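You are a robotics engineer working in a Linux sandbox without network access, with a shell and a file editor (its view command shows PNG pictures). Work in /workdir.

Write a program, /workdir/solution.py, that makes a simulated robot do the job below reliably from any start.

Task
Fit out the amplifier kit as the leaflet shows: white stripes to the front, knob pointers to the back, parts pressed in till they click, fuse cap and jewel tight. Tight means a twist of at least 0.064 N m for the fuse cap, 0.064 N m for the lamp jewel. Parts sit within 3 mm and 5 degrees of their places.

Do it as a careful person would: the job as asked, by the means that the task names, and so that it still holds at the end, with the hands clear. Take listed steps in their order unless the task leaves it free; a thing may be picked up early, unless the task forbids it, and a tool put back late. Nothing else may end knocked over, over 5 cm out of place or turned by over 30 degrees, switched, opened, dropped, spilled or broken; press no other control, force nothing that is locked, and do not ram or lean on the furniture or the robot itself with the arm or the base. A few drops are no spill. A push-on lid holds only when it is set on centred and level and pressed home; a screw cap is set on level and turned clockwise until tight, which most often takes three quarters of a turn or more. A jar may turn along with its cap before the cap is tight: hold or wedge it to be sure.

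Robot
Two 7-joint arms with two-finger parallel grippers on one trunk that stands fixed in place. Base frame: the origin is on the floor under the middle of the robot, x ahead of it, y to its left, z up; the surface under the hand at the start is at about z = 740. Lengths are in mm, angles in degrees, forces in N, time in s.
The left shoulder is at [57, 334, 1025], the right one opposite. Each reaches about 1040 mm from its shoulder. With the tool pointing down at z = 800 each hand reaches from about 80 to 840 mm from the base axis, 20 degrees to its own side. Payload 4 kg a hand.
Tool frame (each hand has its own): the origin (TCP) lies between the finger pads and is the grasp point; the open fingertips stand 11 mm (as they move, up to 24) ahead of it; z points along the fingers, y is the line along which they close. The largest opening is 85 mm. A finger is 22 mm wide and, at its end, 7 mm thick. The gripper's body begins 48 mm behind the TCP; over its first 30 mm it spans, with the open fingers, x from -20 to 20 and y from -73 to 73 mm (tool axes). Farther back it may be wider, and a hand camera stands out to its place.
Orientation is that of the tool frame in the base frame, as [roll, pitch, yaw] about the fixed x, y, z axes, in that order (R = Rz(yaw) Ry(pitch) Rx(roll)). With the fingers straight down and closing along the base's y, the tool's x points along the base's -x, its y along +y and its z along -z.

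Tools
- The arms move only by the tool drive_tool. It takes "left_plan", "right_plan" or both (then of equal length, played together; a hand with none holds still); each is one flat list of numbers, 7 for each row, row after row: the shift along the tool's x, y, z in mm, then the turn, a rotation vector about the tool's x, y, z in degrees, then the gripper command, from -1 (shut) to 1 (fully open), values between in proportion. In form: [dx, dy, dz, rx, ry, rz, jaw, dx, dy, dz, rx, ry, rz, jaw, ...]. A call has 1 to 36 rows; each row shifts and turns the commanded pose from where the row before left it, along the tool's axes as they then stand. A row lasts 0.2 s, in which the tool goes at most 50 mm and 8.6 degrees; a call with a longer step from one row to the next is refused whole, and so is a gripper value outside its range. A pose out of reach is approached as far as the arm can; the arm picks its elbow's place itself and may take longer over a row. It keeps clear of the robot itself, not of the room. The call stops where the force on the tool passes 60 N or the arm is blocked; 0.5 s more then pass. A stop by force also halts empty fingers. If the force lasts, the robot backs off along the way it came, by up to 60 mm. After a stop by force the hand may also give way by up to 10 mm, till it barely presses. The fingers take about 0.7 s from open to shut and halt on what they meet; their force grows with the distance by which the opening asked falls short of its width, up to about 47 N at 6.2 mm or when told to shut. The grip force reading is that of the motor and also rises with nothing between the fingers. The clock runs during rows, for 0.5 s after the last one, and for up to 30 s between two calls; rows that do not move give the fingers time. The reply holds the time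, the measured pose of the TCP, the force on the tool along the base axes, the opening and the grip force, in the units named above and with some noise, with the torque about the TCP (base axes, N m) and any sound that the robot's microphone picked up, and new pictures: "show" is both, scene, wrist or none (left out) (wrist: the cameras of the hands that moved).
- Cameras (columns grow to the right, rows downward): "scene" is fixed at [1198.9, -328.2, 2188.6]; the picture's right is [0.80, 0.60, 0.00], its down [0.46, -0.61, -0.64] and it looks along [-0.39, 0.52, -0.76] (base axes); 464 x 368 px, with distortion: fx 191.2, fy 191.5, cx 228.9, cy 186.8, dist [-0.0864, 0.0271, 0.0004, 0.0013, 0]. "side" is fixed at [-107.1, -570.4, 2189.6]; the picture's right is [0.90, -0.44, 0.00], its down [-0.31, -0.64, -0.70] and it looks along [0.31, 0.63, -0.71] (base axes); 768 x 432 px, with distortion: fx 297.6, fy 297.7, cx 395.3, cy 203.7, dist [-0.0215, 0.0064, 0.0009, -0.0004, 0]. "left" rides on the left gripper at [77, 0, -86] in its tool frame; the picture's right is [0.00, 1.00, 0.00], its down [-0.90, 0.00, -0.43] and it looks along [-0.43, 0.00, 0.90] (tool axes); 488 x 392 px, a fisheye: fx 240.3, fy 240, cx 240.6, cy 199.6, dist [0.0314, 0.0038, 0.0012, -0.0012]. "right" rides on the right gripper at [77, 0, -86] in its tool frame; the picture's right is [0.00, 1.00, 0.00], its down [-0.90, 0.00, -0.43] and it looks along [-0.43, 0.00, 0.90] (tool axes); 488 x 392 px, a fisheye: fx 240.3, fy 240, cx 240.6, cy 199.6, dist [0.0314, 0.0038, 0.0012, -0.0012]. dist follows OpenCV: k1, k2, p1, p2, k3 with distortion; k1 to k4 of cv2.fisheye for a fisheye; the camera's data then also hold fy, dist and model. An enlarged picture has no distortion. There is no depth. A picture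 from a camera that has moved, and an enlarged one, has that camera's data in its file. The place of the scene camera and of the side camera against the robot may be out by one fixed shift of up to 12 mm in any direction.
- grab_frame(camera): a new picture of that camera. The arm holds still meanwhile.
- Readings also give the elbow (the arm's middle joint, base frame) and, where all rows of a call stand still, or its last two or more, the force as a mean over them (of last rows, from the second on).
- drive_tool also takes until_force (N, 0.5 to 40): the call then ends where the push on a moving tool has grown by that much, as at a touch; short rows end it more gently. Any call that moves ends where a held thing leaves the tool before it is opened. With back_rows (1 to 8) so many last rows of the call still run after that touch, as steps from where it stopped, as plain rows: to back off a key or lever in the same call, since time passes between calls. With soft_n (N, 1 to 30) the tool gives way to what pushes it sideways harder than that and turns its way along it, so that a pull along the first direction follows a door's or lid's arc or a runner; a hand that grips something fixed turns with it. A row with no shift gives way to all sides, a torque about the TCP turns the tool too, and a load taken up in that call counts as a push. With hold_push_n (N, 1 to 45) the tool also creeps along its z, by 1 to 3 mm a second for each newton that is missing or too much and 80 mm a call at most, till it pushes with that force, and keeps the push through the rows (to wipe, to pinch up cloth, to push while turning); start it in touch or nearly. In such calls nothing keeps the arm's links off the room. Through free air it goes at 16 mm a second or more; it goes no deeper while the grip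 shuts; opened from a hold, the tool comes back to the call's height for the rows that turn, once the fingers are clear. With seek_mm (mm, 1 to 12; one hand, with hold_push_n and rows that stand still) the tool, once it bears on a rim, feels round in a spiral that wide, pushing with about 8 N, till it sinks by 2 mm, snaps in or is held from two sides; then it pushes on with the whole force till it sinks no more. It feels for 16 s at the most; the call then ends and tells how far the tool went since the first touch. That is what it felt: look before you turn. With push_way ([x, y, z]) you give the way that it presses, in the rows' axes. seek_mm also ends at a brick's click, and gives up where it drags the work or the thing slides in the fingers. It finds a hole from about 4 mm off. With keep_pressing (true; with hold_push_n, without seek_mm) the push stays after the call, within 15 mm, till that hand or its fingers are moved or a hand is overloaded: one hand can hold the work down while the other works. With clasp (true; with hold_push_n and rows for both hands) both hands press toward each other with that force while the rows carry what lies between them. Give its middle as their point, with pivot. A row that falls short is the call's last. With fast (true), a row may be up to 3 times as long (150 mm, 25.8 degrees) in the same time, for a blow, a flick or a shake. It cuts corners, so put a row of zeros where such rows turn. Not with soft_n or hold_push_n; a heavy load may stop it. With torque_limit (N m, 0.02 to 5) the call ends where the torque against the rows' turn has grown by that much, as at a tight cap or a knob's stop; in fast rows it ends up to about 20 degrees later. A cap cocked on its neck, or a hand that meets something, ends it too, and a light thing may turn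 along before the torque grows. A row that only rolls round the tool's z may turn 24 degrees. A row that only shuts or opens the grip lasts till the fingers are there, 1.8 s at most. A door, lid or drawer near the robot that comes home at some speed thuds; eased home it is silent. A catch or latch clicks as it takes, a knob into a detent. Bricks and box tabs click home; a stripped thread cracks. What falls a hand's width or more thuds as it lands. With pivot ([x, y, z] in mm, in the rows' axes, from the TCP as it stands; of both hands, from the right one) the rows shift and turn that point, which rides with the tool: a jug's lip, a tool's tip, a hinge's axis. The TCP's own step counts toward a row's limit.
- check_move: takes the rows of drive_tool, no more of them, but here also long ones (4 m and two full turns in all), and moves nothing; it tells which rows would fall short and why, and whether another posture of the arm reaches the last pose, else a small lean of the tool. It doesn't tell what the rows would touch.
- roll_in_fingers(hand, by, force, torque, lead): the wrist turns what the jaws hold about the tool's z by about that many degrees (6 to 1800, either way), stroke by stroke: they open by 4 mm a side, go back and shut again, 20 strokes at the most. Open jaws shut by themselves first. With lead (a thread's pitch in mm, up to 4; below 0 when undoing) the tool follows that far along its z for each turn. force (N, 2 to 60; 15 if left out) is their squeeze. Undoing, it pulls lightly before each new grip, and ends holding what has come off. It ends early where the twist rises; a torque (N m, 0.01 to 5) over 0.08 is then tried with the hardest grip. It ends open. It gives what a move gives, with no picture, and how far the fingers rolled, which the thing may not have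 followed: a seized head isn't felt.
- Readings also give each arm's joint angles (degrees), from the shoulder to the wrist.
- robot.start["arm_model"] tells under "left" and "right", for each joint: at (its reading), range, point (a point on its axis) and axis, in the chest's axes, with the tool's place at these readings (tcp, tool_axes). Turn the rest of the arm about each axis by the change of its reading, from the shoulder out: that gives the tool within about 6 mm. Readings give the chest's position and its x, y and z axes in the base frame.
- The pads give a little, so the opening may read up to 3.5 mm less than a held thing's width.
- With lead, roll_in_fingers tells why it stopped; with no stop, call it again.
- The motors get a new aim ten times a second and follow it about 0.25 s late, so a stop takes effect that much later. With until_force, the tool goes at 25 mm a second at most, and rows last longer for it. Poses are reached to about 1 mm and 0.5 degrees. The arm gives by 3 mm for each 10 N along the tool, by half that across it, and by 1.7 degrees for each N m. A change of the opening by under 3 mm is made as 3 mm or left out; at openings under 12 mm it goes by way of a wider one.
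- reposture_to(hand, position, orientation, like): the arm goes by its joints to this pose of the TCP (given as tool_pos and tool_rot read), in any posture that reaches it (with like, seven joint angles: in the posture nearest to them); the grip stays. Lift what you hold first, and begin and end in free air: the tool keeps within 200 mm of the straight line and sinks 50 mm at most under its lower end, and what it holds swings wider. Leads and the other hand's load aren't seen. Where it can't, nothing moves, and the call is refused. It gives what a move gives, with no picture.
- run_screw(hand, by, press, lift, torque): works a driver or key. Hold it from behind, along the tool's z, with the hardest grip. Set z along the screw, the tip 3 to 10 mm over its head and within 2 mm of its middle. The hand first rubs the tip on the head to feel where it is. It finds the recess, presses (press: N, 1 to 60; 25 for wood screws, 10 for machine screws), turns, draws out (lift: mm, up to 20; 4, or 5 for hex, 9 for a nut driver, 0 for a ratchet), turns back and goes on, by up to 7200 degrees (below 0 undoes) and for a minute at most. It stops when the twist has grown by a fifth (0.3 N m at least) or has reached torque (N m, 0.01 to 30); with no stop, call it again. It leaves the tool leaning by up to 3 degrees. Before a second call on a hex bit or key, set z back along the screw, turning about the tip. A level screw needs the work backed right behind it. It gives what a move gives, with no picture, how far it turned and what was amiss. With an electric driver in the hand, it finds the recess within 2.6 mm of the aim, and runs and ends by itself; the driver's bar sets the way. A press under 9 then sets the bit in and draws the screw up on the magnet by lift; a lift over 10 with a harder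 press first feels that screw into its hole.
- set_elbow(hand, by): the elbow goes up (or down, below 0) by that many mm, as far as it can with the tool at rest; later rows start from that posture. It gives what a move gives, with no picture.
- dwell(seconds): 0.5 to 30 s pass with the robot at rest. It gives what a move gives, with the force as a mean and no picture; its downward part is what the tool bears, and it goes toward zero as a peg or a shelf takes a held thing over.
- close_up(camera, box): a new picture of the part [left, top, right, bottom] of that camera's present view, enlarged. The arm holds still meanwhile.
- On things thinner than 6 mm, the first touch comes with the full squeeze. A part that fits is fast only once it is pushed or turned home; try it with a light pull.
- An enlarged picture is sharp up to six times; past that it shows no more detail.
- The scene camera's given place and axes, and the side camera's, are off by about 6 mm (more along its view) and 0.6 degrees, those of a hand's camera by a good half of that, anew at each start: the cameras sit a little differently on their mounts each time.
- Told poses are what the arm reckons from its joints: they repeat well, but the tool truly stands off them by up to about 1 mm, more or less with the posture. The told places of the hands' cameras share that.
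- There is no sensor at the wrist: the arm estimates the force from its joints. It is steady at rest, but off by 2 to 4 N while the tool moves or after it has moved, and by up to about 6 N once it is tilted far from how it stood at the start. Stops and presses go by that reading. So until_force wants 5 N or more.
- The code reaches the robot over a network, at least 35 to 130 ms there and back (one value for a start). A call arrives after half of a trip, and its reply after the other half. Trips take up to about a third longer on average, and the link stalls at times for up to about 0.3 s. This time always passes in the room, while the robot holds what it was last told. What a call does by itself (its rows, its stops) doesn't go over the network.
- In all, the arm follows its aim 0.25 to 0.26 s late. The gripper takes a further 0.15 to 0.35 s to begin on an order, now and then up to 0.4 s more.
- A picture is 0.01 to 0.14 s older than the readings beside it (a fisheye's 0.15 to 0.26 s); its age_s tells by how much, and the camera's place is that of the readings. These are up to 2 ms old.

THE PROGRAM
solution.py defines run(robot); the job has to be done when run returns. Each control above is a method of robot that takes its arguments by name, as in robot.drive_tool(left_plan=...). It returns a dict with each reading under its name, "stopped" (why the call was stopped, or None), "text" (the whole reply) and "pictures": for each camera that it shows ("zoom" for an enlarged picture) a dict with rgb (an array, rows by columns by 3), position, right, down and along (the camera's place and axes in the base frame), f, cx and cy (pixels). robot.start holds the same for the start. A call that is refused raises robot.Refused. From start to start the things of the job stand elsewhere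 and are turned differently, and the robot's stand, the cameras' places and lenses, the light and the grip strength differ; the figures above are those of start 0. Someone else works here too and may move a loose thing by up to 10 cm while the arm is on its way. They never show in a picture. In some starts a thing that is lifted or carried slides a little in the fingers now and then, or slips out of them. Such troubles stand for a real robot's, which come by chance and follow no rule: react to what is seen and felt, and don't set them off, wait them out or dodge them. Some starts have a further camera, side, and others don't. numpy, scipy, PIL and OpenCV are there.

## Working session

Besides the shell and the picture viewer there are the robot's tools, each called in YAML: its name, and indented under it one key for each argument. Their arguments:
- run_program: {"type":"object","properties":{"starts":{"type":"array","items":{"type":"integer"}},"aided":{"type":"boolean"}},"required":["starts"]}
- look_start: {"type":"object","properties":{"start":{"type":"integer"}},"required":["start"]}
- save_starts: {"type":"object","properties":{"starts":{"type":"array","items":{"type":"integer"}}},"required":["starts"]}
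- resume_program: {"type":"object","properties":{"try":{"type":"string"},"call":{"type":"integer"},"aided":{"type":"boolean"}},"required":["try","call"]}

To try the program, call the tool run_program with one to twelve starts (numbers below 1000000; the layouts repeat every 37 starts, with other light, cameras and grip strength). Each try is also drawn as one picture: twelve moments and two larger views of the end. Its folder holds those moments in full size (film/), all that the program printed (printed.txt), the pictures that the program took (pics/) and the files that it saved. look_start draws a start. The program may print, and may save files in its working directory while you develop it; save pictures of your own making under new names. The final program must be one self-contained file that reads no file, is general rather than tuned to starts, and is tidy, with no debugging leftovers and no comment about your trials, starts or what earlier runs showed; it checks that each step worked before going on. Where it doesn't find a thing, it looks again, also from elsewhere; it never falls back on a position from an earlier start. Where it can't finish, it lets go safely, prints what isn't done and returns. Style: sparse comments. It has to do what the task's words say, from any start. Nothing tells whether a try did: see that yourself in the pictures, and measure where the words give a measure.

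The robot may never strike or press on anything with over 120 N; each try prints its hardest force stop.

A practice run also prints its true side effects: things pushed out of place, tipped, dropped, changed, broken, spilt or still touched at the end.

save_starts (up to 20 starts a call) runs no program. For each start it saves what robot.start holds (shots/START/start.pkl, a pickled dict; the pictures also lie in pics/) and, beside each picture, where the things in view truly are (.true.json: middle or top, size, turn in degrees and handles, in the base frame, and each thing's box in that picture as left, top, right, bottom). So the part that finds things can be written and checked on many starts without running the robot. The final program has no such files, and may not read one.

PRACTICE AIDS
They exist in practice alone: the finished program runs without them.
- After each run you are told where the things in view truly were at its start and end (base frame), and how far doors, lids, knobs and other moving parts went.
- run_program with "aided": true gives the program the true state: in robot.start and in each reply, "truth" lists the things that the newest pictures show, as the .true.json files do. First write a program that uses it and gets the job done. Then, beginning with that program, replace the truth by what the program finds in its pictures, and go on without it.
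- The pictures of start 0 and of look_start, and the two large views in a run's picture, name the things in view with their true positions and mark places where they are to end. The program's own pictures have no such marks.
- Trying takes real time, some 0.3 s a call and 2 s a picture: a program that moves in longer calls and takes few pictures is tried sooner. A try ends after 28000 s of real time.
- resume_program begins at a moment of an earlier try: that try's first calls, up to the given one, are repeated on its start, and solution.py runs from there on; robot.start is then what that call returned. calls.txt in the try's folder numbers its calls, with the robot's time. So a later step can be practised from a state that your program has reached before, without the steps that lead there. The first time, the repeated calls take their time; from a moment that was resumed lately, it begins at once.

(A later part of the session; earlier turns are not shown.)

```bash
cd /workdir; cat src/c_find.py
```

```text
# ---------------------------------------------------------------- finding things

@dataclass
class Frame:
    """Where the chassis or a board stands; its origin is at height 0."""
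    origin: np.ndarray
    yaw: float

    def at(self, x, y, z):
        return self.origin + rot(UP, self.yaw) @ (x, y, z)

    def covers(self, points, half):
        return (abs((points - self.origin) @ rot(UP, self.yaw))[..., :2] < half).all(-1)


def best_of(name, views, foot, axis, shifts, spread):
    """For each pose, its best score and the foot that gave it."""
    n = 10000 // len(shifts)
    scores = np.concatenate([agreement(name, views, foot[i:i + n], axis[i:i + n], shifts, spread)
                             for i in range(0, len(foot), n)])
    return scores.max(1), foot + shifts[scores.argmax(1)]


def refine(name, views, foot, axis, steps, turn=0., pitch=0., rise=0.):
    """Coarse-to-fine search round a pose; `turn` and `pitch` are degrees, `rise` mm, for each mm of step."""
    half = KINDS[name].length / 2 if name in KINDS else 0
    level = unit(np.cross(axis, UP)) if abs(axis[2]) < 0.9 else heading(0.)
    score = 0
    for step in steps:
        around, five = step * np.arange(-3, 4), step * np.arange(-2, 3)
        turns = grid(five * turn if turn else [0], five * pitch if pitch else [0])
        axes = rot(unit(np.cross(level, axis)), turns[:, 0]) @ rot(level, turns[:, 1]) @ axis
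        feet = foot + half * (axis - axes)
        scores, feet = best_of(name, views, feet, axes, grid(around, around, five * rise if rise else [0]), step)
        k = scores.argmax()
        score, foot, axis = scores[k], feet[k], axes[k]
    return score, foot, axis


def refit(name, views, frame, steps=(1, 0.4)):
    score, origin, axis = refine(name, views, frame.origin, heading(frame.yaw), steps, turn=0.5)
    return score, Frame(origin, bearing(axis))


def find_frames(name, views, width, period):
    """The likeliest places of the chassis or a board, as (score, frame), the best first."""
    poses = grid(np.arange(430, 751, 80), np.arange(-width, width + 1, 80), [0], np.arange(0, period, 5))
    around = np.arange(-36, 40, 8)
    scores, feet = best_of(name, views, poses[:, :3], heading(poses[:, 3]), grid(around, around, [0]), 4.5)
    found = []
    for _ in range(8):
        k = scores.argmax()
        found.append(refit(name, views, Frame(feet[k], poses[k, 3]), (3, 1.5, 0.6)))
        scores[(np.linalg.norm(feet - feet[k], axis=1) < 30) & (abs(wrap(poses[:, 3] - poses[k, 3])) < 90)] = 0
    return sorted(found, key=lambda fit: -fit[0])


def holes_of(block):
    return np.array([block.at(x, y, BLOCK_TOP - SPIGOT) for x, y in PITCH * grid((-1, 0, 1), (-1, 0, 1))])


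def find_boards(views):
    """The tray, known by its rim, and the block, known by the valves in it, with the lower of their scores."""
    def filled(frame):
        scores = [best_of(name, views, holes_of(frame), np.tile(UP, (9, 1)), grid((-2, 0, 2), (-2, 0, 2), [0]), 1)[0]
                  for name in KINDS if KINDS[name].plug]
        return np.sort(np.max(scores, 0))[-5:].mean()
    found = find_frames('block', views, 560, 90)
    score, tray = max((refit('tray', views, frame, (2, 1, 0.5)) for _, frame in found), key=lambda fit: fit[0])
    blocks = [((score + filled(frame)) / 2 * (np.linalg.norm(frame.origin - tray.origin) > 180), frame)
              for score, frame in found]
    other, block = max(blocks, key=lambda fit: fit[0])
    return min(score, other), block, tray


FINE = 0.25


def dots(angles, radius, size, inner, outer):
    g = np.arange(-outer, outer + FINE / 2, FINE)
    x, y = np.meshgrid(g, g)
    distance = np.min([np.hypot(x - a, y - b) for a, b, _ in radius * heading(angles)], 0)
    mask = (np.hypot(x, y) > inner) & (np.hypot(x, y) < outer) & ~((abs(x) < 3) & (y < 0) & (y > -7.5))
    return ramp(distance, size + 0.4, size - 0.4).astype(np.float32), mask.astype(np.float32)


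PIN_HOLES, DIAL = dots(np.arange(22.5, 360, 45), 8.73, 1.7, 6, 11.5), dots(np.arange(-45, 226, 27), 16.4, 1.1, 14, 19)
LANDMARKS = [(x, y, SOCKET_TOP) for x, y in SOCKETS] + [(x, y, DECK) for _, x, y in STEPS[-1]]


def sightings(view, chassis, reach):
    """The sockets and dials that the picture shows within `reach` of their places, as (landmark, point)."""
    found = []
    for landmark in LANDMARKS:
        (template, mask), sign = (PIN_HOLES, -1) if landmark[2] == SOCKET_TOP else (DIAL, 1)
        middle = chassis.at(*landmark)
        if not view.sees(middle + 16 * heading(np.arange(0., 360, 45))).all():
            continue
        patch = view.plan(middle, len(template) // 2 * FINE + reach, FINE, chassis.yaw)[..., 0].astype(np.float32)
        match = np.nan_to_num(sign * cv2.matchTemplate(patch, template, cv2.TM_CCOEFF_NORMED, mask=mask), posinf=0)
        j, i = np.unravel_index(match.argmax(), match.shape)
        if 0.62 < match[j, i] <= 1 and min(i, j) > 0 and max(i, j) < len(match) - 1:
            x, y = ((k + 0.5 * (a - c) / (a - 2 * b + c - 1e-9)) * FINE - reach
                    for k, (a, b, c) in ((i, match[j, i - 1:i + 2]), (j, match[j - 1:j + 2, i])))
            found.append((landmark, chassis.at(landmark[0] + x, landmark[1] + y, landmark[2])))
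    return found


def adjust(views, chassis, reach, cameras=()):
    """Fits the chassis, and the mounts of those cameras, to the landmarks; also tells how many were seen."""
    seen = [(view, [(mark, view.project(point)) for mark, point in sightings(view, chassis, reach)]) for view in views]
    seen = [(view, *map(np.array, zip(*marks))) for view, marks in seen if marks]
    count = sum(len(marks) for _, marks, _ in seen)
    if count < 3:
        return chassis, count

    def misses(x):
        for camera, fix in zip(cameras, x[3:].reshape(-1, 6)):
            camera.fix = fix.copy()
        for view in views:
            view.correct()
        out = [x[3:] * np.tile([0.05, 0.05, 0.05, 0.4, 0.4, 0.4], len(cameras))]
        for view, marks, pixels in seen:
            points = np.r_[x[:2], 0] + marks @ rot(UP, x[2]).T
            size = np.linalg.norm(points - view.eye, axis=1, keepdims=True) / view.f
            out.append(((view.project(points) - pixels) * size).ravel())
        return np.concatenate(out)
    x = np.concatenate([chassis.origin[:2], [chassis.yaw], *(camera.fix for camera in cameras)])
    x = least_squares(misses, x, loss='cauchy', f_scale=reach / 10).x
    misses(x)
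    return Frame(np.r_[x[:2], 0], x[2]), count


@dataclass(eq=False)
class Part:
    name: str
    foot: np.ndarray            # middle of its lower end
    axis: np.ndarray
    mark: np.ndarray = None     # the way its stripe faces; for a knob, away from its pointer
    home: tuple = None          # the place on the chassis at which it sits
    fast: bool = False          # pressed or screwed home
    score: float = 0.           # how well pictures bore its pose out; 0 while that is in doubt
    failures: tuple = ()        # tool poses at which a grip on it did not work

    @property
    def kind(self):
        return KINDS[self.name]

    @property
    def upright(self):
        return self.axis[2] > 0.9

    @property
    def middle(self):
        return self.foot + self.axis * self.kind.length / 2

    @property
    def top(self):
        return self.foot + self.axis * self.kind.length

    @property
    def frame(self):
        """Its axes: toward its mark if that is known, else upward or ahead; sideways; along it."""
        x = self.mark if self.mark is not None else heading(0.) if abs(self.axis[2]) > 0.9 else UP
        y = unit(np.cross(self.axis, x))
        return np.stack([np.cross(y, self.axis), y, self.axis], 1)

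    def moved(self, p, R):
        return replace(self, foot=p + R @ self.foot, axis=R @ self.axis, mark=R @ self.frame[:, 0])

    def obstacles(self):
        if self.upright:
            steps = [(self.kind.walls[-1][3], self.kind.length)]
            steps += [(r0, z1 if r1 == r0 else (z0 + z1) / 2) for z0, r0, z1, r1, _ in self.kind.walls
                      if r0 > steps[0][0] + 0.5]
            return [(*(self.foot + z * self.axis)[:2], 0, 0, 0, r, self.foot[2] + z) for r, z in steps]
        top = self.middle[2] + abs(self.axis[2]) * self.kind.length / 2 + self.kind.radius
        return [(*self.middle[:2], bearing(self.axis), self.kind.length / 2, self.kind.radius, 0, top)]

    def overlaps(self, other):
        a, b = (p.foot + np.outer(np.linspace(0.2, 0.8, 5) * p.kind.length, p.axis) for p in (self, other))
        return np.linalg.norm(a[:, None] - b, axis=-1).min() < 0.8 * (self.kind.radius + other.kind.radius)


def laid(name, point, yaw):
    """The part lying on a level surface, with its middle over the point."""
    height, slope = KINDS[name].rest
    axis = unit(heading(yaw) + slope * UP)
    return Part(name, point + height * UP - axis * KINDS[name].length / 2, axis)


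def score_of(part, views):
    return agreement(part.name, views, part.foot[None], part.axis[None], np.zeros((1, 3)), 0.5)[0, 0]


def fitted(part, views, steps, free=False):
    """The part where the pictures show it, scored; if `free`, its height and slope are sought too."""
    turn = 2.5 * (not part.upright)
    _, foot, axis = refine(part.name, views, part.foot, part.axis, steps, turn, turn * free, free)
    part = replace(part, foot=foot, axis=axis)
    return replace(part, score=score_of(part, views))


def reversed_part(part):
    return replace(part, foot=part.top, axis=-part.axis)


def has_hole(part, view):
    """Whether the picture shows the ring of a hole in the part's upper end."""
    rings = np.array([7., 9.])[:, None, None] * heading(np.arange(0., 360, 10))
    shifts = grid([0], np.arange(-2, 2.1, 0.5), np.arange(-4, 4.1, 0.25))
    logs = view.logs(12)
    inner, outer = (view.sample(part.top + (shifts[:, None] + ring) @ part.frame.T, logs) for ring in rings)
    return np.percentile(np.linalg.norm(outer - inner, axis=-1), 25, axis=1).max() > 0.22


def centroid(values, weights, cut):
    weights = np.maximum(weights - cut * weights.max(-1, keepdims=True), 0) + 1e-9
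    return weights @ values / weights.sum(-1)


def centred(part, view):
    """The part, shifted across the line of sight to where the picture shows it."""
    shifts = np.outer(np.arange(-2.5, 2.55, 0.1), unit(np.cross(part.axis, view.eye - part.foot)))
    scores = agreement(part.name, [view], part.foot[None], part.axis[None], shifts, 0.7)[0]
    return replace(part, foot=part.foot + centroid(shifts, scores, 0.8))


def read_mark(part, view):
    """The contrast of the part's stripe or pointer in the picture, and the way that its mark then faces."""
    part, angles = centred(part, view), np.arange(0., 360, 0.5)
    out, round_it = heading(angles) @ part.frame.T, heading(angles + 90) @ part.frame.T
    blue = cv2.GaussianBlur(np.log(view.rgb[..., 2] + np.float32(12)), (0, 0), 0.7)
    if part.kind.plug:
        low, radius, high = part.kind.walls[0][:3]
        line = part.foot + np.linspace(low + 2, high - 2, 9)[:, None, None] * part.axis + (radius + 0.4) * out
        shown, half = out @ unit(np.cross(part.axis, np.cross(view.eye - part.foot, part.axis))) > 0.4, 1.5
    else:
        line = part.top - np.linspace(4, 9, 9)[:, None, None] * out
        shown, half, blue = True, 1., -blue
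    left, *middle, right = (view.sample(line + k * half * round_it, blue) for k in (-2.2, -0.5, 0, 0.5, 2.2))
    contrast = np.median(np.mean(middle, 0) - np.maximum(left, right), 0) * shown * view.sees(line[4], 3)
    k = contrast.argmax()
    mark = unit(centroid(out, contrast * (abs(wrap(angles - angles[k])) < 15), 0.4))
    if part.name == 'knob':
        radii, across = np.arange(1.5, 8.1, 0.25), np.arange(-5, 5.05, 0.1)
        bar = np.interp(abs(across[30:-30]), (0, 0.8, 1.4, 2), (1, 1, -1.3, -1.3)).astype(np.float32)
        for _ in range(2):
            side = np.cross(part.axis, mark)
            strip = view.sample(part.top - radii[:, None, None] * mark + across[:, None] * side, blue)
            middles = centroid(across[20:-20], cv2.matchTemplate(strip, bar[None] - bar.mean(), cv2.TM_CCORR), 0.5)
            mark = unit(mark - theilslopes(middles, radii)[0] * side)
    return contrast[k], mark


def marks_seen(part, views):
    """Plain readings of the part's mark, as (degrees by which a stripe was seen from aside, mark), the best first."""
    readings = [(view, *read_mark(part, view)) for view in views]
    return sorted(((abs(wrap(bearing(mark) - bearing(view.eye - part.foot))) if part.kind.plug else -contrast, mark)
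                   for view, contrast, mark in readings if contrast > (0.28 if part.kind.plug else 0.18)),
                  key=lambda reading: reading[0])


def clear_mark(part, views, within):
    return next((mark for aside, mark in marks_seen(part, views) if aside < within), None)


class Bench:
    """What is known of the things on the table."""

    def __init__(self):
        self.chassis = self.block = self.tray = self.stand = None
        self.back = 740.
        self.parts = []

    def target(self, place):
        name, x, y = place
        return Part(name, self.chassis.at(x, y, KINDS[name].seat), UP, heading(self.chassis.yaw - 90), place, score=1)

    def follow(self, name, frame, least):
        """Takes the chassis or a board, with what is on it, to be at the frame if that is `least` or more away."""
        was, half = getattr(self, name), (200, 100) if name == 'chassis' else BOARD
        turn = wrap(frame.yaw - was.yaw) if name == 'chassis' else (frame.yaw - was.yaw + 45) % 90 - 45
        R = rot(UP, turn)
        shift = frame.origin - R @ was.origin
        if np.linalg.norm(frame.origin - was.origin) + abs(turn) * 2 < least:
            return False
        for part in self.parts:
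            if was.covers(part.middle, half):
                part.foot, part.axis = shift + R @ part.foot, R @ part.axis
                part.mark = None if part.mark is None else R @ part.mark
        if name == 'tray':
            self.stand = Frame(shift + R @ self.stand.origin, self.stand.yaw + turn)
        setattr(self, name, Frame(frame.origin, was.yaw + turn))
        return True

    def level(self, points):
        return np.select([self.chassis.covers(points, (200, 100)), self.block.covers(points, BOARD),
                          self.tray.covers(points, BOARD)], [DECK, BLOCK_TOP, TRAY_FLOOR], TABLE)

    def obstacles(self, but=None):
        """Rows of (x, y, yaw, half length, half width, corner radius, top); the leaflet slopes up behind the kit."""
        rows = [(self.back + 500 + 20 * k, 0, 0, 500, 2000, 0, TABLE + 35 * (k + 1)) for k in range(9)]
        if self.tray is None:
            return rows + [(0, 0, 0, 2000, 2000, 0, 870)]
        rows.append((0, 0, 0, 2000, 2000, 0, TABLE))
        boxes = [(self.chassis, 0, 0, 200, 100, 0, DECK), (self.block, 0, 0, BOARD, BOARD, 0, BLOCK_TOP),
                 (self.tray, 0, 0, BOARD, BOARD, 0, TRAY_FLOOR)]
        for s in (-1, 1):
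            boxes += [(self.chassis, s * 160, 70, 36, 27, 0, 858), (self.chassis, s * 162, -70, 0, 0, 8, 812),
                      (self.tray, s * (BOARD - RIM / 2), 0, RIM / 2, BOARD, 0, TRAY_RIM),
                      (self.tray, 0, s * (BOARD - RIM / 2), BOARD, RIM / 2, 0, TRAY_RIM)]
        boxes += [(self.chassis, x, y, 0, 0, 16 if z > DECK else 3, SOCKET_TOP) for x, y, z in LANDMARKS]
        if self.stand is not None:
            boxes.append((self.stand, 0, 0, 12, 12, 0, STAND_TOP))
        rows += [(*frame.at(x, y, 0)[:2], frame.yaw, *size) for frame, x, y, *size in boxes]
        return rows + [row for part in self.parts if part is not but for row in part.obstacles()]

    def mark_back(self):
        """Notes how far back the kit reaches."""
        corners = [frame.at(x * a, y * b, 0)[0] for x, y in grid((-1, 1), (-1, 1)) for frame, a, b in
                   ((self.chassis, 200, 100), (self.block, BOARD, BOARD), (self.tray, BOARD, BOARD))]
        ends = [max(part.foot[0], 2 * part.middle[0] - part.foot[0]) + part.kind.radius for part in self.parts]
        self.back = max(self.back, max(corners) + 25, *np.add(ends, 5))

    def guesses(self, name, views, middle, half, lying, count):
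        """The best matches for a part that stands or lies within `half` of the middle, on whatever is there."""
        kind = KINDS[name]
        tiles = middle * (1, 1, 0) + grid(*(np.arange(-h, h + 1, 32) for h in np.broadcast_to(half, 2)), [0])
        tiles = tiles[tiles[:, 0] < self.back + 48]
        levels = self.level(tiles[:, None] + grid((-15, 15), (-15, 15), [0]))
        spots = np.unique((tiles[:, None] + levels[..., None] * UP).reshape(-1, 3), axis=0)
        if not len(spots):
            return []
        axes = heading(np.arange(0., 360, 15)) if lying else UP[None]
        axis, foot = np.tile(axes, (len(spots), 1)), np.repeat(spots, len(axes), 0)
        level = foot[:, 2].copy()
        if lying:
            foot = foot + UP * kind.radius - axis * kind.length / 2
        step = 4 if lying and name != 'fuse' else 2
        around = np.arange(step / 2 - 16, 16, step)
        scores, feet = best_of(name, views, foot, axis, grid(around, around, [0]), 0.55 * step)
        middles = feet + axis * kind.length / 2
        scores[self.level(middles) != level] = 0
        found = []
        while len(found) < count and scores.max() > 0.15:
            k = scores.argmax()
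            score, foot, way = refine(name, views, feet[k], axis[k], (1.5, 0.6), turn=3 * lying, pitch=1.5 * lying)
            found.append(Part(name, foot, way, score=score))
            scores[(np.linalg.norm(middles - middles[k], axis=1) < 20) & (axis @ axis[k] > -0.5)] = 0
        return found

    def settled(self, guess, views):
        """The pose and score of a guessed part, from close pictures of it."""
        name, steps = guess.name, (3, 1.5, 0.6, 0.3)
        starts = [guess]
        if not guess.upright:
            starts = [laid(name, np.r_[part.middle[:2], self.level(part.middle)], bearing(part.axis) + turn)
                      for part in [guess] + self.guesses(name, views, guess.middle, 16, True, 1) for turn in (0, 180)]
        fits = [(fitted(start, views, steps), 0) for start in starts]
        for start in starts:    # it may rest on something
            fit = fitted(start, views, steps, True)
            if fit.middle[2] > start.middle[2] + 4:
                fits.append((fit, 0.15))
        part = max(fits, key=lambda fit: fit[0].score - fit[1])[0]
        if not part.upright:    # a long straight edge fits as well further along
            part.score -= 0.5 * max(score_of(replace(part, foot=part.foot + k * part.kind.length * part.axis), views)
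                                    for k in (-0.7, 0.7))
        return replace(part, mark=None, failures=guess.failures)

    def in_holes(self, name, views):
        places = holes_of(self.block) if KINDS[name].plug else [self.stand.at(0, 0, TRAY_FLOOR)] * (name == 'fuse')
        fits = [refine(name, views, place, UP, (0.6, 0.3)) for place in places]
        return [Part(name, foot, UP, score=score) for score, foot, _ in fits]

    def find_stand(self, views):
        """The fuse's little block stands in a corner of the tray."""
        fits = [refit('stand', views, Frame(self.tray.at(x, y, 0), self.tray.yaw), (1.5, 0.5))
                for x, y in PITCH * grid((-1, 1), (-1, 1))]
        self.stand = max(fits, key=lambda fit: fit[0])[1]

    def missing(self):
        return [name for name, kind in KINDS.items() if sum(p.name == name for p in self.parts) < kind.count]

    def admit(self, guesses, least):
        for part in sorted(guesses, key=lambda p: -p.score):
            if part.score >= least and part.name in self.missing() and not any(map(part.overlaps, self.parts)):
                part.home = next((place for place in PLACES if place[0] == part.name and part.upright
                                  and np.linalg.norm(part.foot - self.target(place).foot) < 6), None)
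                part.fast = part.fast and bool(part.home)
                self.parts.append(part)

    def candidates(self, names, views, middle, half, count):
        found = [part for name in names for part in self.in_holes(name, views)]
        found += [part for name in names for lying in (False, True)
                  for part in self.guesses(name, views, middle, half, lying, count)]
        return sorted(found, key=lambda part: -part.score)
```

```bash
cd /workdir; cat src/e_plan.py src/b_vision.py
```

```text
# ---------------------------------------------------------------- choosing grips

SPINS = np.arange(0., 360, 5)
SPIN_SUMS = np.add.outer(np.arange(len(SPINS)), np.arange(len(SPINS))) % len(SPINS)
PLAY, REGRIP = 8., 14.


def holds_for(kind, upright, shallow=False):
    """Rows of (tilt against the part's axis, reach of the fingertips past it, height on the part, cost)."""
    tilts, heights, depths = range(-40, 41, 4), kind.grips[:1], (20, 9)
    if not upright:
        tilts, heights = [s * t for s in (-1, 1) for t in range(30, 121, 6)], kind.grips
        depths = kind.radius * np.array((0.15, 0, -0.15, -0.3) if shallow else (0.6, 0.45, 0.3))
    rows = set()
    for tilt, height in product(tilts, heights):
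        c, s, _ = heading(abs(tilt))
        lowest = kind.lowest if upright or not kind.plug else SPIGOT + 2
        room = min((height - lowest - 11 * s) / max(c, 0.01), 56 - (kind.length - height) * c - kind.radius * s)
        for depth in {min(depth, room) for depth in depths}:
            if depth >= min(2.5 if upright else 4, *depths):
                cost = 0.3 * abs(tilt) * upright + abs(height - kind.grips[0]) / 6 + 9 * np.exp(-depth / 6)
                rows.add((tilt, depth, height, cost))
    return np.array(sorted(rows))


def tool_poses(part, holds, spins):
    """The tool's poses on the part, by hold and spin about the part's axis."""
    depth, height = holds.T[1:3, :, None, None]
    R = part.frame @ rot(UP, spins) @ DOWN @ rot(ACROSS, -holds[:, 0])[:, None]
    return part.foot + height * part.axis + (depth - fingertip(part.kind.width)) * R[..., 2], R


def grip_costs(part, holds, obstacles):
    """The cost of having a hand on the part, by hand, hold and spin."""
    p, R = tool_poses(part, holds, SPINS)
    costs, chosen = np.full((2, *p.shape[:2]), np.inf, np.float32), R[..., 2, 2] < -0.3
    p, R = p[chosen], R[chosen]
    reach = np.array([strain(side, p, R) + 0.3 * strain(side, p + 90 * UP, R) for side in (1, -1)])
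    able = np.isfinite(reach).any(0)
    if able.any():
        reach[:, able] += crowding(hand_shape(part.kind.width, PLAY), p[able], R[able], obstacles)
    for failed_p, failed_R in part.failures:
        reach += 40 * ramp(np.linalg.norm(p - failed_p, axis=1) + 40 * np.linalg.norm(R - failed_R, axis=(1, 2)), 20, 4)
    costs[:, chosen] = reach
    return costs


@dataclass
class Leg:
    """One carry: which hand holds which part how, and the pose that it is brought to."""
    cost: float
    part: Part = None
    goal: Part = None
    hand: int = 0
    hold: np.ndarray = None
    spin: float = 0.
    dragged: bool = False


class Carries:
    """The ways of taking hold of a part where it is."""

    def __init__(self, part, obstacles, shallow=False):
        holds = holds_for(part.kind, part.upright, shallow)
        costs = grip_costs(part, holds, obstacles) + holds[:, 3:].astype(np.float32)
        best = np.argsort(costs.min((0, 2)))[:80]
        self.part, self.obstacles, self.holds, self.costs = part, obstacles, holds[best], costs[:, best]

    def totals(self, goal):
        """The costs of carries to the goal, by hand, hold, turn of the part about its axis, and spin."""
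        end = grip_costs(goal, self.holds, self.obstacles)
        if goal.home:    # from the front, the camera sees stripe and dials
            end += ramp(abs(wrap(SPINS)), 15, 45) * (5 if goal.kind.plug else 1.5)
        return self.costs[:, :, None] + end[:, :, SPIN_SUMS]

    def leg(self, goal, extra):
        """The cheapest carry to the goal, with an extra cost for each turn."""
        totals = self.totals(goal) + np.reshape(extra, (-1, 1)).astype(np.float32)
        hand, hold, turn, spin = np.unravel_index(totals.argmin(), totals.shape)
        goal = replace(goal, mark=rot(goal.axis, SPINS[turn]) @ goal.frame[:, 0])
        return Leg(totals[hand, hold, turn, spin], self.part, goal, int(hand), self.holds[hold], SPINS[spin])


def cheapest(legs):
    return min([Leg(np.inf), *legs], key=lambda leg: leg.cost)


def free_spots(bench, part, near, count):
    """Clear places on the mat in front of the kit, the nearest first."""
    spots = grid(np.arange(320, 601, 40), np.arange(-540, 541, 45), [TABLE + 3])
    spots = spots[np.isfinite(crowding(np.array([[0, 0, 76, 75.]]), spots, np.eye(3),
                                       [row[:6] + (900,) for row in bench.obstacles(part) if row[6] > TABLE]))]
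    picked = []
    for spot in sorted(spots - 3 * UP, key=lambda spot: np.linalg.norm(spot - near)):
        if len(picked) < count and all(np.linalg.norm(spot - other) > 110 for other in picked):
            picked.append(spot)
    return picked


def stops_for(bench, part, near):
    """Places where the part can stand for a while."""
    if part.kind.plug:
        stops = [Part(part.name, hole, UP) for hole in holes_of(bench.block)]
        return [stop for stop in stops if not any(stop.overlaps(other) for other in bench.parts if other is not part)]
    if part.name == 'fuse':
        return [Part('fuse', bench.stand.at(0, 0, TRAY_FLOOR), UP)]
    return [Part(part.name, spot, UP) for spot in free_spots(bench, part, near, 5)]


def plan_leg(bench, part, target):
    """The next carry on the part's cheapest way home: straight there, or by way of a stop for a new grip."""
    carries, legs = Carries(part, bench.obstacles(part)), []
    if part.upright or part.name == 'fuse':
        legs.append(carries.leg(target, np.where(part.kind.keyed * SPINS > 0, np.inf, 0)))
        if legs[0].cost < REGRIP + 8:
            return legs[0]
    for stop in stops_for(bench, part, (part.foot + target.foot) / 2):
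        onward = Carries(stop, carries.obstacles).totals(target).min((0, 1, 3))
        onward = np.roll(onward[::-1], 1) if part.kind.keyed and part.upright else onward.min()
        legs.append(carries.leg(stop, REGRIP + np.minimum(onward, 150)))
    if not part.upright and cheapest(legs).cost > 4 * REGRIP and not in_the_open(bench, part):
        legs += [carries.leg(laid(part.name, spot, yaw), 4 * REGRIP) for yaw in range(0, 360, 60)
                 for spot in free_spots(bench, part, np.r_[430, 0.8 * part.foot[1], TABLE], 1)]
        legs += plan_drags(bench, part) if cheapest(legs).cost > 6 * REGRIP else []
    return cheapest(legs)


def in_the_open(bench, part):
    return any(np.linalg.norm((spot - part.middle)[:2]) < 25 for spot in free_spots(bench, part, part.middle, 1))


def plan_drags(bench, part):
    """Short shifts of a lying part, by a shallow grip, to where a firm one has room."""
    obstacles, legs = bench.obstacles(part), []
    shallow, firm = Carries(part, obstacles, True), holds_for(part.kind, False)[::5]
    body = np.c_[np.outer(np.linspace(0.3, 0.75, 4) * part.kind.length, part.axis), np.full(4, 0.7 * part.kind.radius)]
    for way in heading(bearing(part.axis) + np.arange(0., 360, 30)):
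        path = [replace(part, foot=part.foot + way * far) for far in (12, 24, 36)]
        if np.isfinite(crowding(body, np.array([step.foot for step in path]), np.eye(3), obstacles)).all():
            totals = shallow.costs + np.max([grip_costs(step, shallow.holds, obstacles) for step in path], 0) / 2
            hand, hold, spin = np.unravel_index(totals.argmin(), totals.shape)
            onward = (grip_costs(path[-1], firm, obstacles) + firm[:, 3:]).min()
            legs.append(Leg(4 * REGRIP + totals.min() / 2 + min(onward, 100), part, path[-1], int(hand),
                            shallow.holds[hold], SPINS[spin], True))
    return legs


def plan_room(bench, part):
    """A carry that takes the nearest loose neighbour out of the part's way."""
    def apart(other):
        return np.linalg.norm((other.middle - part.middle)[:2])
    for other in sorted(bench.parts, key=apart):
        if other is not part and other.upright and not other.home and apart(other) < 110:
            carries = Carries(other, bench.obstacles(other))
            leg = cheapest(carries.leg(stop, 0) for stop in stops_for(bench, other, other.foot) if apart(stop) > 110)
            if leg.part:
                return leg
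    return Leg(np.inf)


def plan_strokes(bench, part, ranges):
    """The hand, hold, first spin and range of spins that turn the part in its place most easily."""
    holds = holds_for(part.kind, True)
    costs = grip_costs(part, holds, bench.obstacles(part)) + holds[:, 3:]
    best = (np.inf,)
    for steps in np.array(ranges) // 5:
        worst = costs[:, :, SPIN_SUMS[:steps + 1]].max(2) + 200 / steps
        hand, hold, spin = np.unravel_index(worst.argmin(), worst.shape)
        best = min(best, (worst[hand, hold, spin], int(hand), hold, SPINS[spin] + SPINS[steps], SPINS[steps]))
    if not np.isfinite(best[0]):
        raise Trouble(f'no hand can turn the {part.name}')
    return best[1], holds[best[2]], best[3], best[4]


# ---------------------------------------------------------------- pictures

BINS = 8
COLOURS = ['red', 'orange', 'green', 'black', 'cream', 'metal', 'wood', 'blue', 'mat', 'ground']
MAT_HUE = np.array([0., -0.23])


class Camera:
    """What is learnt about a hand camera: how it sits on its mount (mm, degrees) and its colour cast."""

    def __init__(self):
        self.fix, self.cast = np.zeros(6), np.zeros(2)

    def balance(self, views):
        """Takes the commonest greenish hue in the pictures for the mat's."""
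        hues = np.concatenate([view.hues()[0][::6, ::6].reshape(-1, 2) for view in views])
        hue = MAT_HUE
        for _ in range(10):
            hue = np.average(hues, 0, np.exp(-((hues - hue) ** 2).sum(1) / 0.005) + 1e-12)
        self.cast = self.cast + hue - MAT_HUE


class View:
    """An undistorted picture with its camera."""

    def __init__(self, picture, camera):
        self.picture, self.camera, self.rgb, self.f = picture, camera, picture['rgb'], picture['f']
        self.centre = np.array([picture['cx'], picture['cy']]) - 0.5
        self.correct()

    def correct(self):
        u, _, v = np.linalg.svd(np.stack([self.picture[k] for k in ('right', 'down', 'along')], 1))
        self.eye = self.picture['position'] + u @ v @ self.camera.fix[:3]
        self.axes = u @ v @ Rotation.from_rotvec(self.camera.fix[3:], degrees=True).as_matrix()

    def project(self, points):
        c = (points - self.eye) @ self.axes
        return self.centre + self.f * c[..., :2] / np.maximum(c[..., 2:], 1)

    def sees(self, points, border=0):
        uv = self.project(points)
        return ((uv >= border) & (uv <= np.array(self.rgb.shape[1::-1]) - 1 - border)).all(-1)

    def sample(self, points, image=None):
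        uv = self.project(points).astype(np.float32)
        return cv2.remap(self.rgb if image is None else image, uv[..., 0], uv[..., 1], cv2.INTER_LINEAR)

    def plan(self, middle, half, step, yaw=0., image=None):
        """The picture as seen on the level plane through `middle`; columns run along x, rows along y."""
        g = np.arange(-half, half + step / 2, step)
        return self.sample(middle + g[None, :, None] * heading(yaw) + g[:, None, None] * heading(yaw + 90), image)

    def logs(self, floor):
        return np.log(cv2.GaussianBlur(self.rgb.astype(np.float32), (0, 0), 1.1) + floor)

    def hues(self):
        logs = self.logs(6)
        return logs[..., ::2] - logs[..., 1:2] - self.camera.cast.astype(np.float32), logs

    @cached_property
    def colours(self):
        hues, logs = self.hues()
        u, v = hues.transpose(2, 0, 1)
        light = logs[..., 1] - np.clip(np.percentile(logs[::4, ::4, 1], 65), np.log(60), np.log(110))

        def near(u0, v0, du, dv):
            return ramp(np.hypot((u - u0) / du, (v - v0) / dv), 1.6, 0.8)
        maps = dict(red=ramp(u, 0.5, 0.75) * ramp(v, -0.85, -0.65),
                    orange=ramp(u, 0.3, 0.42) * ramp(v, -0.65, -0.85),
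                    green=ramp(u, -0.1, -0.25) * ramp(v, -0.27, -0.4),
                    black=ramp(light, -0.2, -0.55) * ramp(np.hypot(u - 0.12, v + 0.25), 0.48, 0.33),
                    cream=near(0.15, -0.36, 0.1, 0.12) * ramp(light, -0.5, 0.1),
                    metal=near(0.12, -0.17, 0.09, 0.13) * ramp(light, -1.1, -0.7),
                    wood=near(0.33, -0.58, 0.15, 0.2),
                    blue=ramp(v - u, -0.1, 0.1),
                    mat=near(*MAT_HUE, 0.07, 0.09))
        maps['ground'] = np.maximum(maps['mat'], maps['wood'])
        return (1 + 254 * np.array([maps[c] for c in COLOURS])).astype(np.uint8)

    @cached_property
    def edges(self):
        strength, angle = thin_edges(self.logs(25))
        return [(255 * strength * ramp(np.cos(2 * angle - 2 * np.pi * b / BINS), 0.45, 0.87)).astype(np.uint8)
                for b in range(BINS)]

    @lru_cache(20)
    def evidence(self, spread):
        """Maps of edges by direction, widened by `spread` pixels, then of colours; 0 only on the border."""
        disc = cv2.getStructuringElement(cv2.MORPH_ELLIPSE, (2 * spread + 1,) * 2)
        maps = [cv2.GaussianBlur(cv2.dilate(edge, disc), (0, 0), 0.3 + 0.45 * spread) for edge in self.edges]
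        clutter = [cv2.blur(maps[b - BINS // 2], (2 * spread + 7,) * 2) for b in range(BINS)]
        maps = np.concatenate([[cv2.max(cv2.addWeighted(a, 1, b, -0.7, 0), 1) for a, b in zip(maps, clutter)],
                               self.colours])
        maps[:, [0, -1]] = maps[:, :, [0, -1]] = 0
        return maps

    def edge_maps(self, point, along):
        d = self.project(point + along) - self.project(point)
        return np.round(np.arctan2(d[..., 0], -d[..., 1]) * BINS / np.pi).astype(int) % BINS


def thin_edges(logs):
    gx, gy = cv2.Sobel(logs, -1, 1, 0, scale=1 / 8), cv2.Sobel(logs, -1, 0, 1, scale=1 / 8)
    xx, yy, xy = (gx * gx).sum(-1), (gy * gy).sum(-1), (gx * gy).sum(-1)
    angle = 0.5 * np.arctan2(2 * xy, xx - yy)
    size = np.sqrt(0.5 * (xx + yy + np.hypot(xx - yy, 2 * xy)))
    y, x = np.indices(size.shape, np.float32)
    crest = np.ones(size.shape, bool)
    for s in (-1, 1):
        crest &= size >= cv2.remap(size, x + s * np.cos(angle), y + s * np.sin(angle), cv2.INTER_LINEAR)
    noise = max(np.percentile(size, 25), 0.002)
    return crest * ramp(size, 2.5 * noise, 2.5 * noise + 0.035) ** 0.7, angle


# ---------------------------------------------------------------- outlines of the parts

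def marks_of(kind):
    """Rows of (height, radius, angle, slope, role, weight, map); the roles are named in `outline`."""
    rows, rings = [], {}
    for z0, r0, z1, r1, colour in kind.walls:
        trust = 0.6 if colour == 'glass' else 1
        n = int(np.clip((z1 - z0) / 5, 1, 8))
        for t, s in grid((np.arange(n) + 0.5) / n, (-1, 1)):
            rows.append((z0 + t * (z1 - z0), r0 + t * (r1 - r0), s, (r1 - r0) / (z1 - z0), 0, trust * (z1 - z0) / n, 0))
        if colour != 'glass':
            rings.update({(z0, round(r0)): r0, (z1, round(r1)): r1})
        if colour in COLOURS:
            rows += [(z0 + t * (z1 - z0), r0, a, 0, 3, (z1 - z0) * r0 / 3, BINS + COLOURS.index(colour))
                     for t in (0.25, 0.75) for a in (-0.7, 0.3, 0.7)]
    colour, height, radius, ring = kind.face
    top, wide = kind.walls[-1][2:4]
    if height:
        if colour != 'metal':
            rings[top, round(radius)] = radius
        rows += [(top, radius, a, 0, 2, radius * np.pi / 10, 0) for a in np.arange(20) * np.pi / 10]
    if ring:
        rings[top, round(ring)] = ring
    for (z, _), r in rings.items():
        rows += [(z, r, a, 0, 1, r * np.pi / 8, 0) for a in np.arange(16) * np.pi / 8]
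    r = 0.5 * (ring + wide) if 0 < ring < wide / 2 else 0.5 * (radius or wide)
    rows += [(top + 0.85 * height, r, a, np.inf, 3, wide ** 2 / (16 if colour == 'metal' else 4),
              BINS + COLOURS.index(colour)) for a in (0.4, 2, 3.5, 5.1)]
    rows += [(t * kind.length, kind.radius + 4, s, 0, 4, 1, BINS + COLOURS.index('ground'))
             for t, s in grid((0.15, 0.5, 0.85), (-1, 1))]
    return np.array(rows).T


MARKS = {name: marks_of(kind) for name, kind in KINDS.items()}


def outline(name, view, foot, axis):
    """For each pose, the part's marks in space with their evidence maps and weights."""
    kind = KINDS[name]
    z, r, angle, slope, role, length, layer = MARKS[name]
    flank, _, dome, paint, ground = (role == k for k in range(5))
    on_top = np.isinf(slope)
    slope = np.where(on_top, 0, slope)
    high = ((view.eye - foot) * axis).sum(-1, keepdims=True)
    out = view.eye - foot - high * axis
    far = np.linalg.norm(out, axis=-1, keepdims=True) + 1e-6
    frame = np.stack([out / far, np.cross(axis, out / far), axis], 1)

    graze = (r + slope * (high - z)) / far
    phi = np.where(flank | ground, angle * np.arccos(np.clip(graze, -1, 1)), angle)
    shown = ~flank | (abs(graze) < 1)
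    c, s, one = np.cos(phi), np.sin(phi), np.ones_like(phi)
    point = np.stack([r * c, r * s, z * one], -1)
    along = np.where(flank[:, None], np.stack([slope * c, slope * s, one], -1), np.stack([-s, c, 0 * one], -1))
    solids = [(w[0], w[2], min(w[1], w[3]) * (0.75 if w[4] == 'glass' else 1)) for w in kind.walls]
    if kind.face[1]:
        _, height, radius, _ = kind.face
        top = kind.walls[-1][2]
        lean = np.arctan2(far, (high - top) * radius / height)
        c, s = c[:, dome], s[:, dome]
        point[:, dome] = np.stack([radius * c * np.cos(lean), radius * s, top - height * c * np.sin(lean)], -1)
        along[:, dome] = unit(np.stack([-radius * s * np.cos(lean), radius * c, height * s * np.sin(lean)], -1))
        shown[:, dome] = c < 1.3 * np.cos(lean) ** 4
        solids.append((top, top + 0.55 * height, 0.8 * radius))

    ray = np.stack([far, 0 * far, high], -1) - point
    nearest = -(point[..., :2] * ray[..., :2]).sum(-1) / ((ray[..., :2] ** 2).sum(-1) + 1e-9)
    rise = np.where(abs(ray[..., 2]) < 1e-3, 1e-3, ray[..., 2])
    for z0, z1, radius in solids:
        a, b = (z0 + 0.3 - point[..., 2]) / rise, (z1 - 0.3 - point[..., 2]) / rise
        a, b = np.maximum(np.minimum(a, b), 0), np.maximum(a, b)
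        t = np.clip(nearest, a, b)
        shown &= (b <= a) | (np.hypot(*(point[..., i] + t * ray[..., i] for i in (0, 1))) > radius - 0.3)

    ray = unit(ray)
    facing = np.where(on_top, ray[..., 2], (ray[..., :2] * unit(point[..., :2])).sum(-1))
    mirror = ~on_top & (layer == BINS + COLOURS.index('metal'))
    facing = np.where(mirror, ramp(facing, 0.6, 0.9), facing)
    weight = shown * length * np.where(paint, np.maximum(facing, 0), np.linalg.norm(np.cross(along, ray), axis=-1))
    for chosen in (role < 3, paint, ground):
        weight[:, chosen] /= weight[:, chosen].sum(1, keepdims=True) + 1e-6
    point = foot[:, None] + point @ frame
    layer = np.where(role < 3, view.edge_maps(point, along @ frame), layer.astype(int))
    return point, layer, weight[..., None] * np.stack([role < 3, paint, ground], -1)


def border(half, height, layer, weight, centre=(0, 0), count=8):
    """Marks along a level rectangle, as rows of (x, y, height, direction, map, weight); map -1 is an edge."""
    layer = BINS + COLOURS.index(layer) if layer else -1
    half, rows = np.broadcast_to(half, 2), []
    for t, s in grid((np.arange(count) + 0.5) * 2 / count - 1, (-1, 1)):
        rows += [(t * half[0], s * half[1], 0), (s * half[0], t * half[1], 90)]
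    return [(centre[0] + x, centre[1] + y, height, a, layer, weight / len(rows)) for x, y, a in rows]


PATTERNS = {name: np.array(rows).T for name, rows in dict(
    chassis=border((200, 100), DECK, None, 1, count=6) + border((190, 92), DECK, 'blue', 0.7, count=4)
    + border((110, 34), DECK, 'blue', 0.3, count=2)
    + [mark for x in (-160, 160) for mark in border((25, 12), 858, 'black', 0.25, (x, 70), 1)]
    + [mark for x, y in SOCKETS for mark in border(12, SOCKET_TOP, 'cream', 1 / 9, (x, y), 1)[:2]],
    block=border(BOARD, BLOCK_TOP, None, 1) + border(BOARD - 6, BLOCK_TOP, 'wood', 1, count=5)
    + border(BOARD + 12, TABLE, 'mat', 1, count=5),
    tray=border(BOARD, TRAY_RIM, None, 0.5) + border(BOARD - RIM, TRAY_RIM, None, 0.5)
    + border(BOARD - 6, TRAY_RIM, 'wood', 1, count=5) + border(BOARD + 12, TABLE, 'mat', 1, count=5),
    stand=border(12, STAND_TOP, None, 1, count=5) + border(8, STAND_TOP, 'wood', 1, count=1)
    + border(18, TRAY_FLOOR, 'ground', 1, count=1),
).items()}


def pattern(name, view, origin, axis):
    """As `outline`, for the chassis and the boards; `axis` is their x."""
    x, y, z, angle, layer, weight = PATTERNS[name]
    frame = np.stack([axis, np.cross(UP, axis), np.broadcast_to(UP, axis.shape)], 1)
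    point = origin[:, None] + np.stack([x, y, z], -1) @ frame
    main = np.isin(layer - BINS, [COLOURS.index('wood'), COLOURS.index('blue')])
    groups = np.stack([layer < 0, main, (layer >= 0) & ~main], -1)
    layer = np.where(layer < 0, view.edge_maps(point, heading(angle) @ frame), layer.astype(int))
    return point, layer, np.broadcast_to(weight[:, None] * groups, (*layer.shape, 3))


def agreement(name, views, foot, axis, shifts, spread):
    """How well edges, colours and surroundings bear out the thing at each pose and shift, about 1 for a clear part."""
    total, seen = np.zeros((2, len(foot), len(shifts), 3), np.float32)
    for view in views:
        if name in KINDS:
            near = view.sees(foot + axis * KINDS[name].length / 2, -20)
        else:
            near = view.sees(foot + UP * TABLE, -150)
        if not near.any():
            continue
        point, layer, weight = (outline if name in KINDS else pattern)(name, view, foot[near], axis[near])
        a, b = ((point - view.eye) @ view.axes).astype(np.float32), (shifts @ view.axes).astype(np.float32)
        maps = view.evidence(max(1, round(spread * view.f / max(a[..., 2].mean(), 60))))
        _, rows, columns = maps.shape
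        x, y, depth = (a[:, None, :, i] + b[None, :, None, i] for i in range(3))
        scale = np.float32(view.f) / np.maximum(depth, 1)
        x = np.clip(x * scale + np.float32(view.centre[0] + 0.5), 0, columns - 1).astype(np.int32)
        y = np.clip(y * scale + np.float32(view.centre[1] + 0.5), 0, rows - 1).astype(np.int32)
        found = maps.ravel()[(layer * rows * columns).astype(np.int32)[:, None] + y * columns + x]
        weight = weight.astype(np.float32)
        total[near] += found @ weight / 255
        seen[near] += (found > 0) @ weight
    edges, colours, surroundings = np.moveaxis(total / np.maximum(seen, 1), -1, 0)
    return edges * (0.35 + 0.65 * colours) * (0.6 + 0.4 * surroundings) / (KINDS[name].clear if name in KINDS else 0.42)
```

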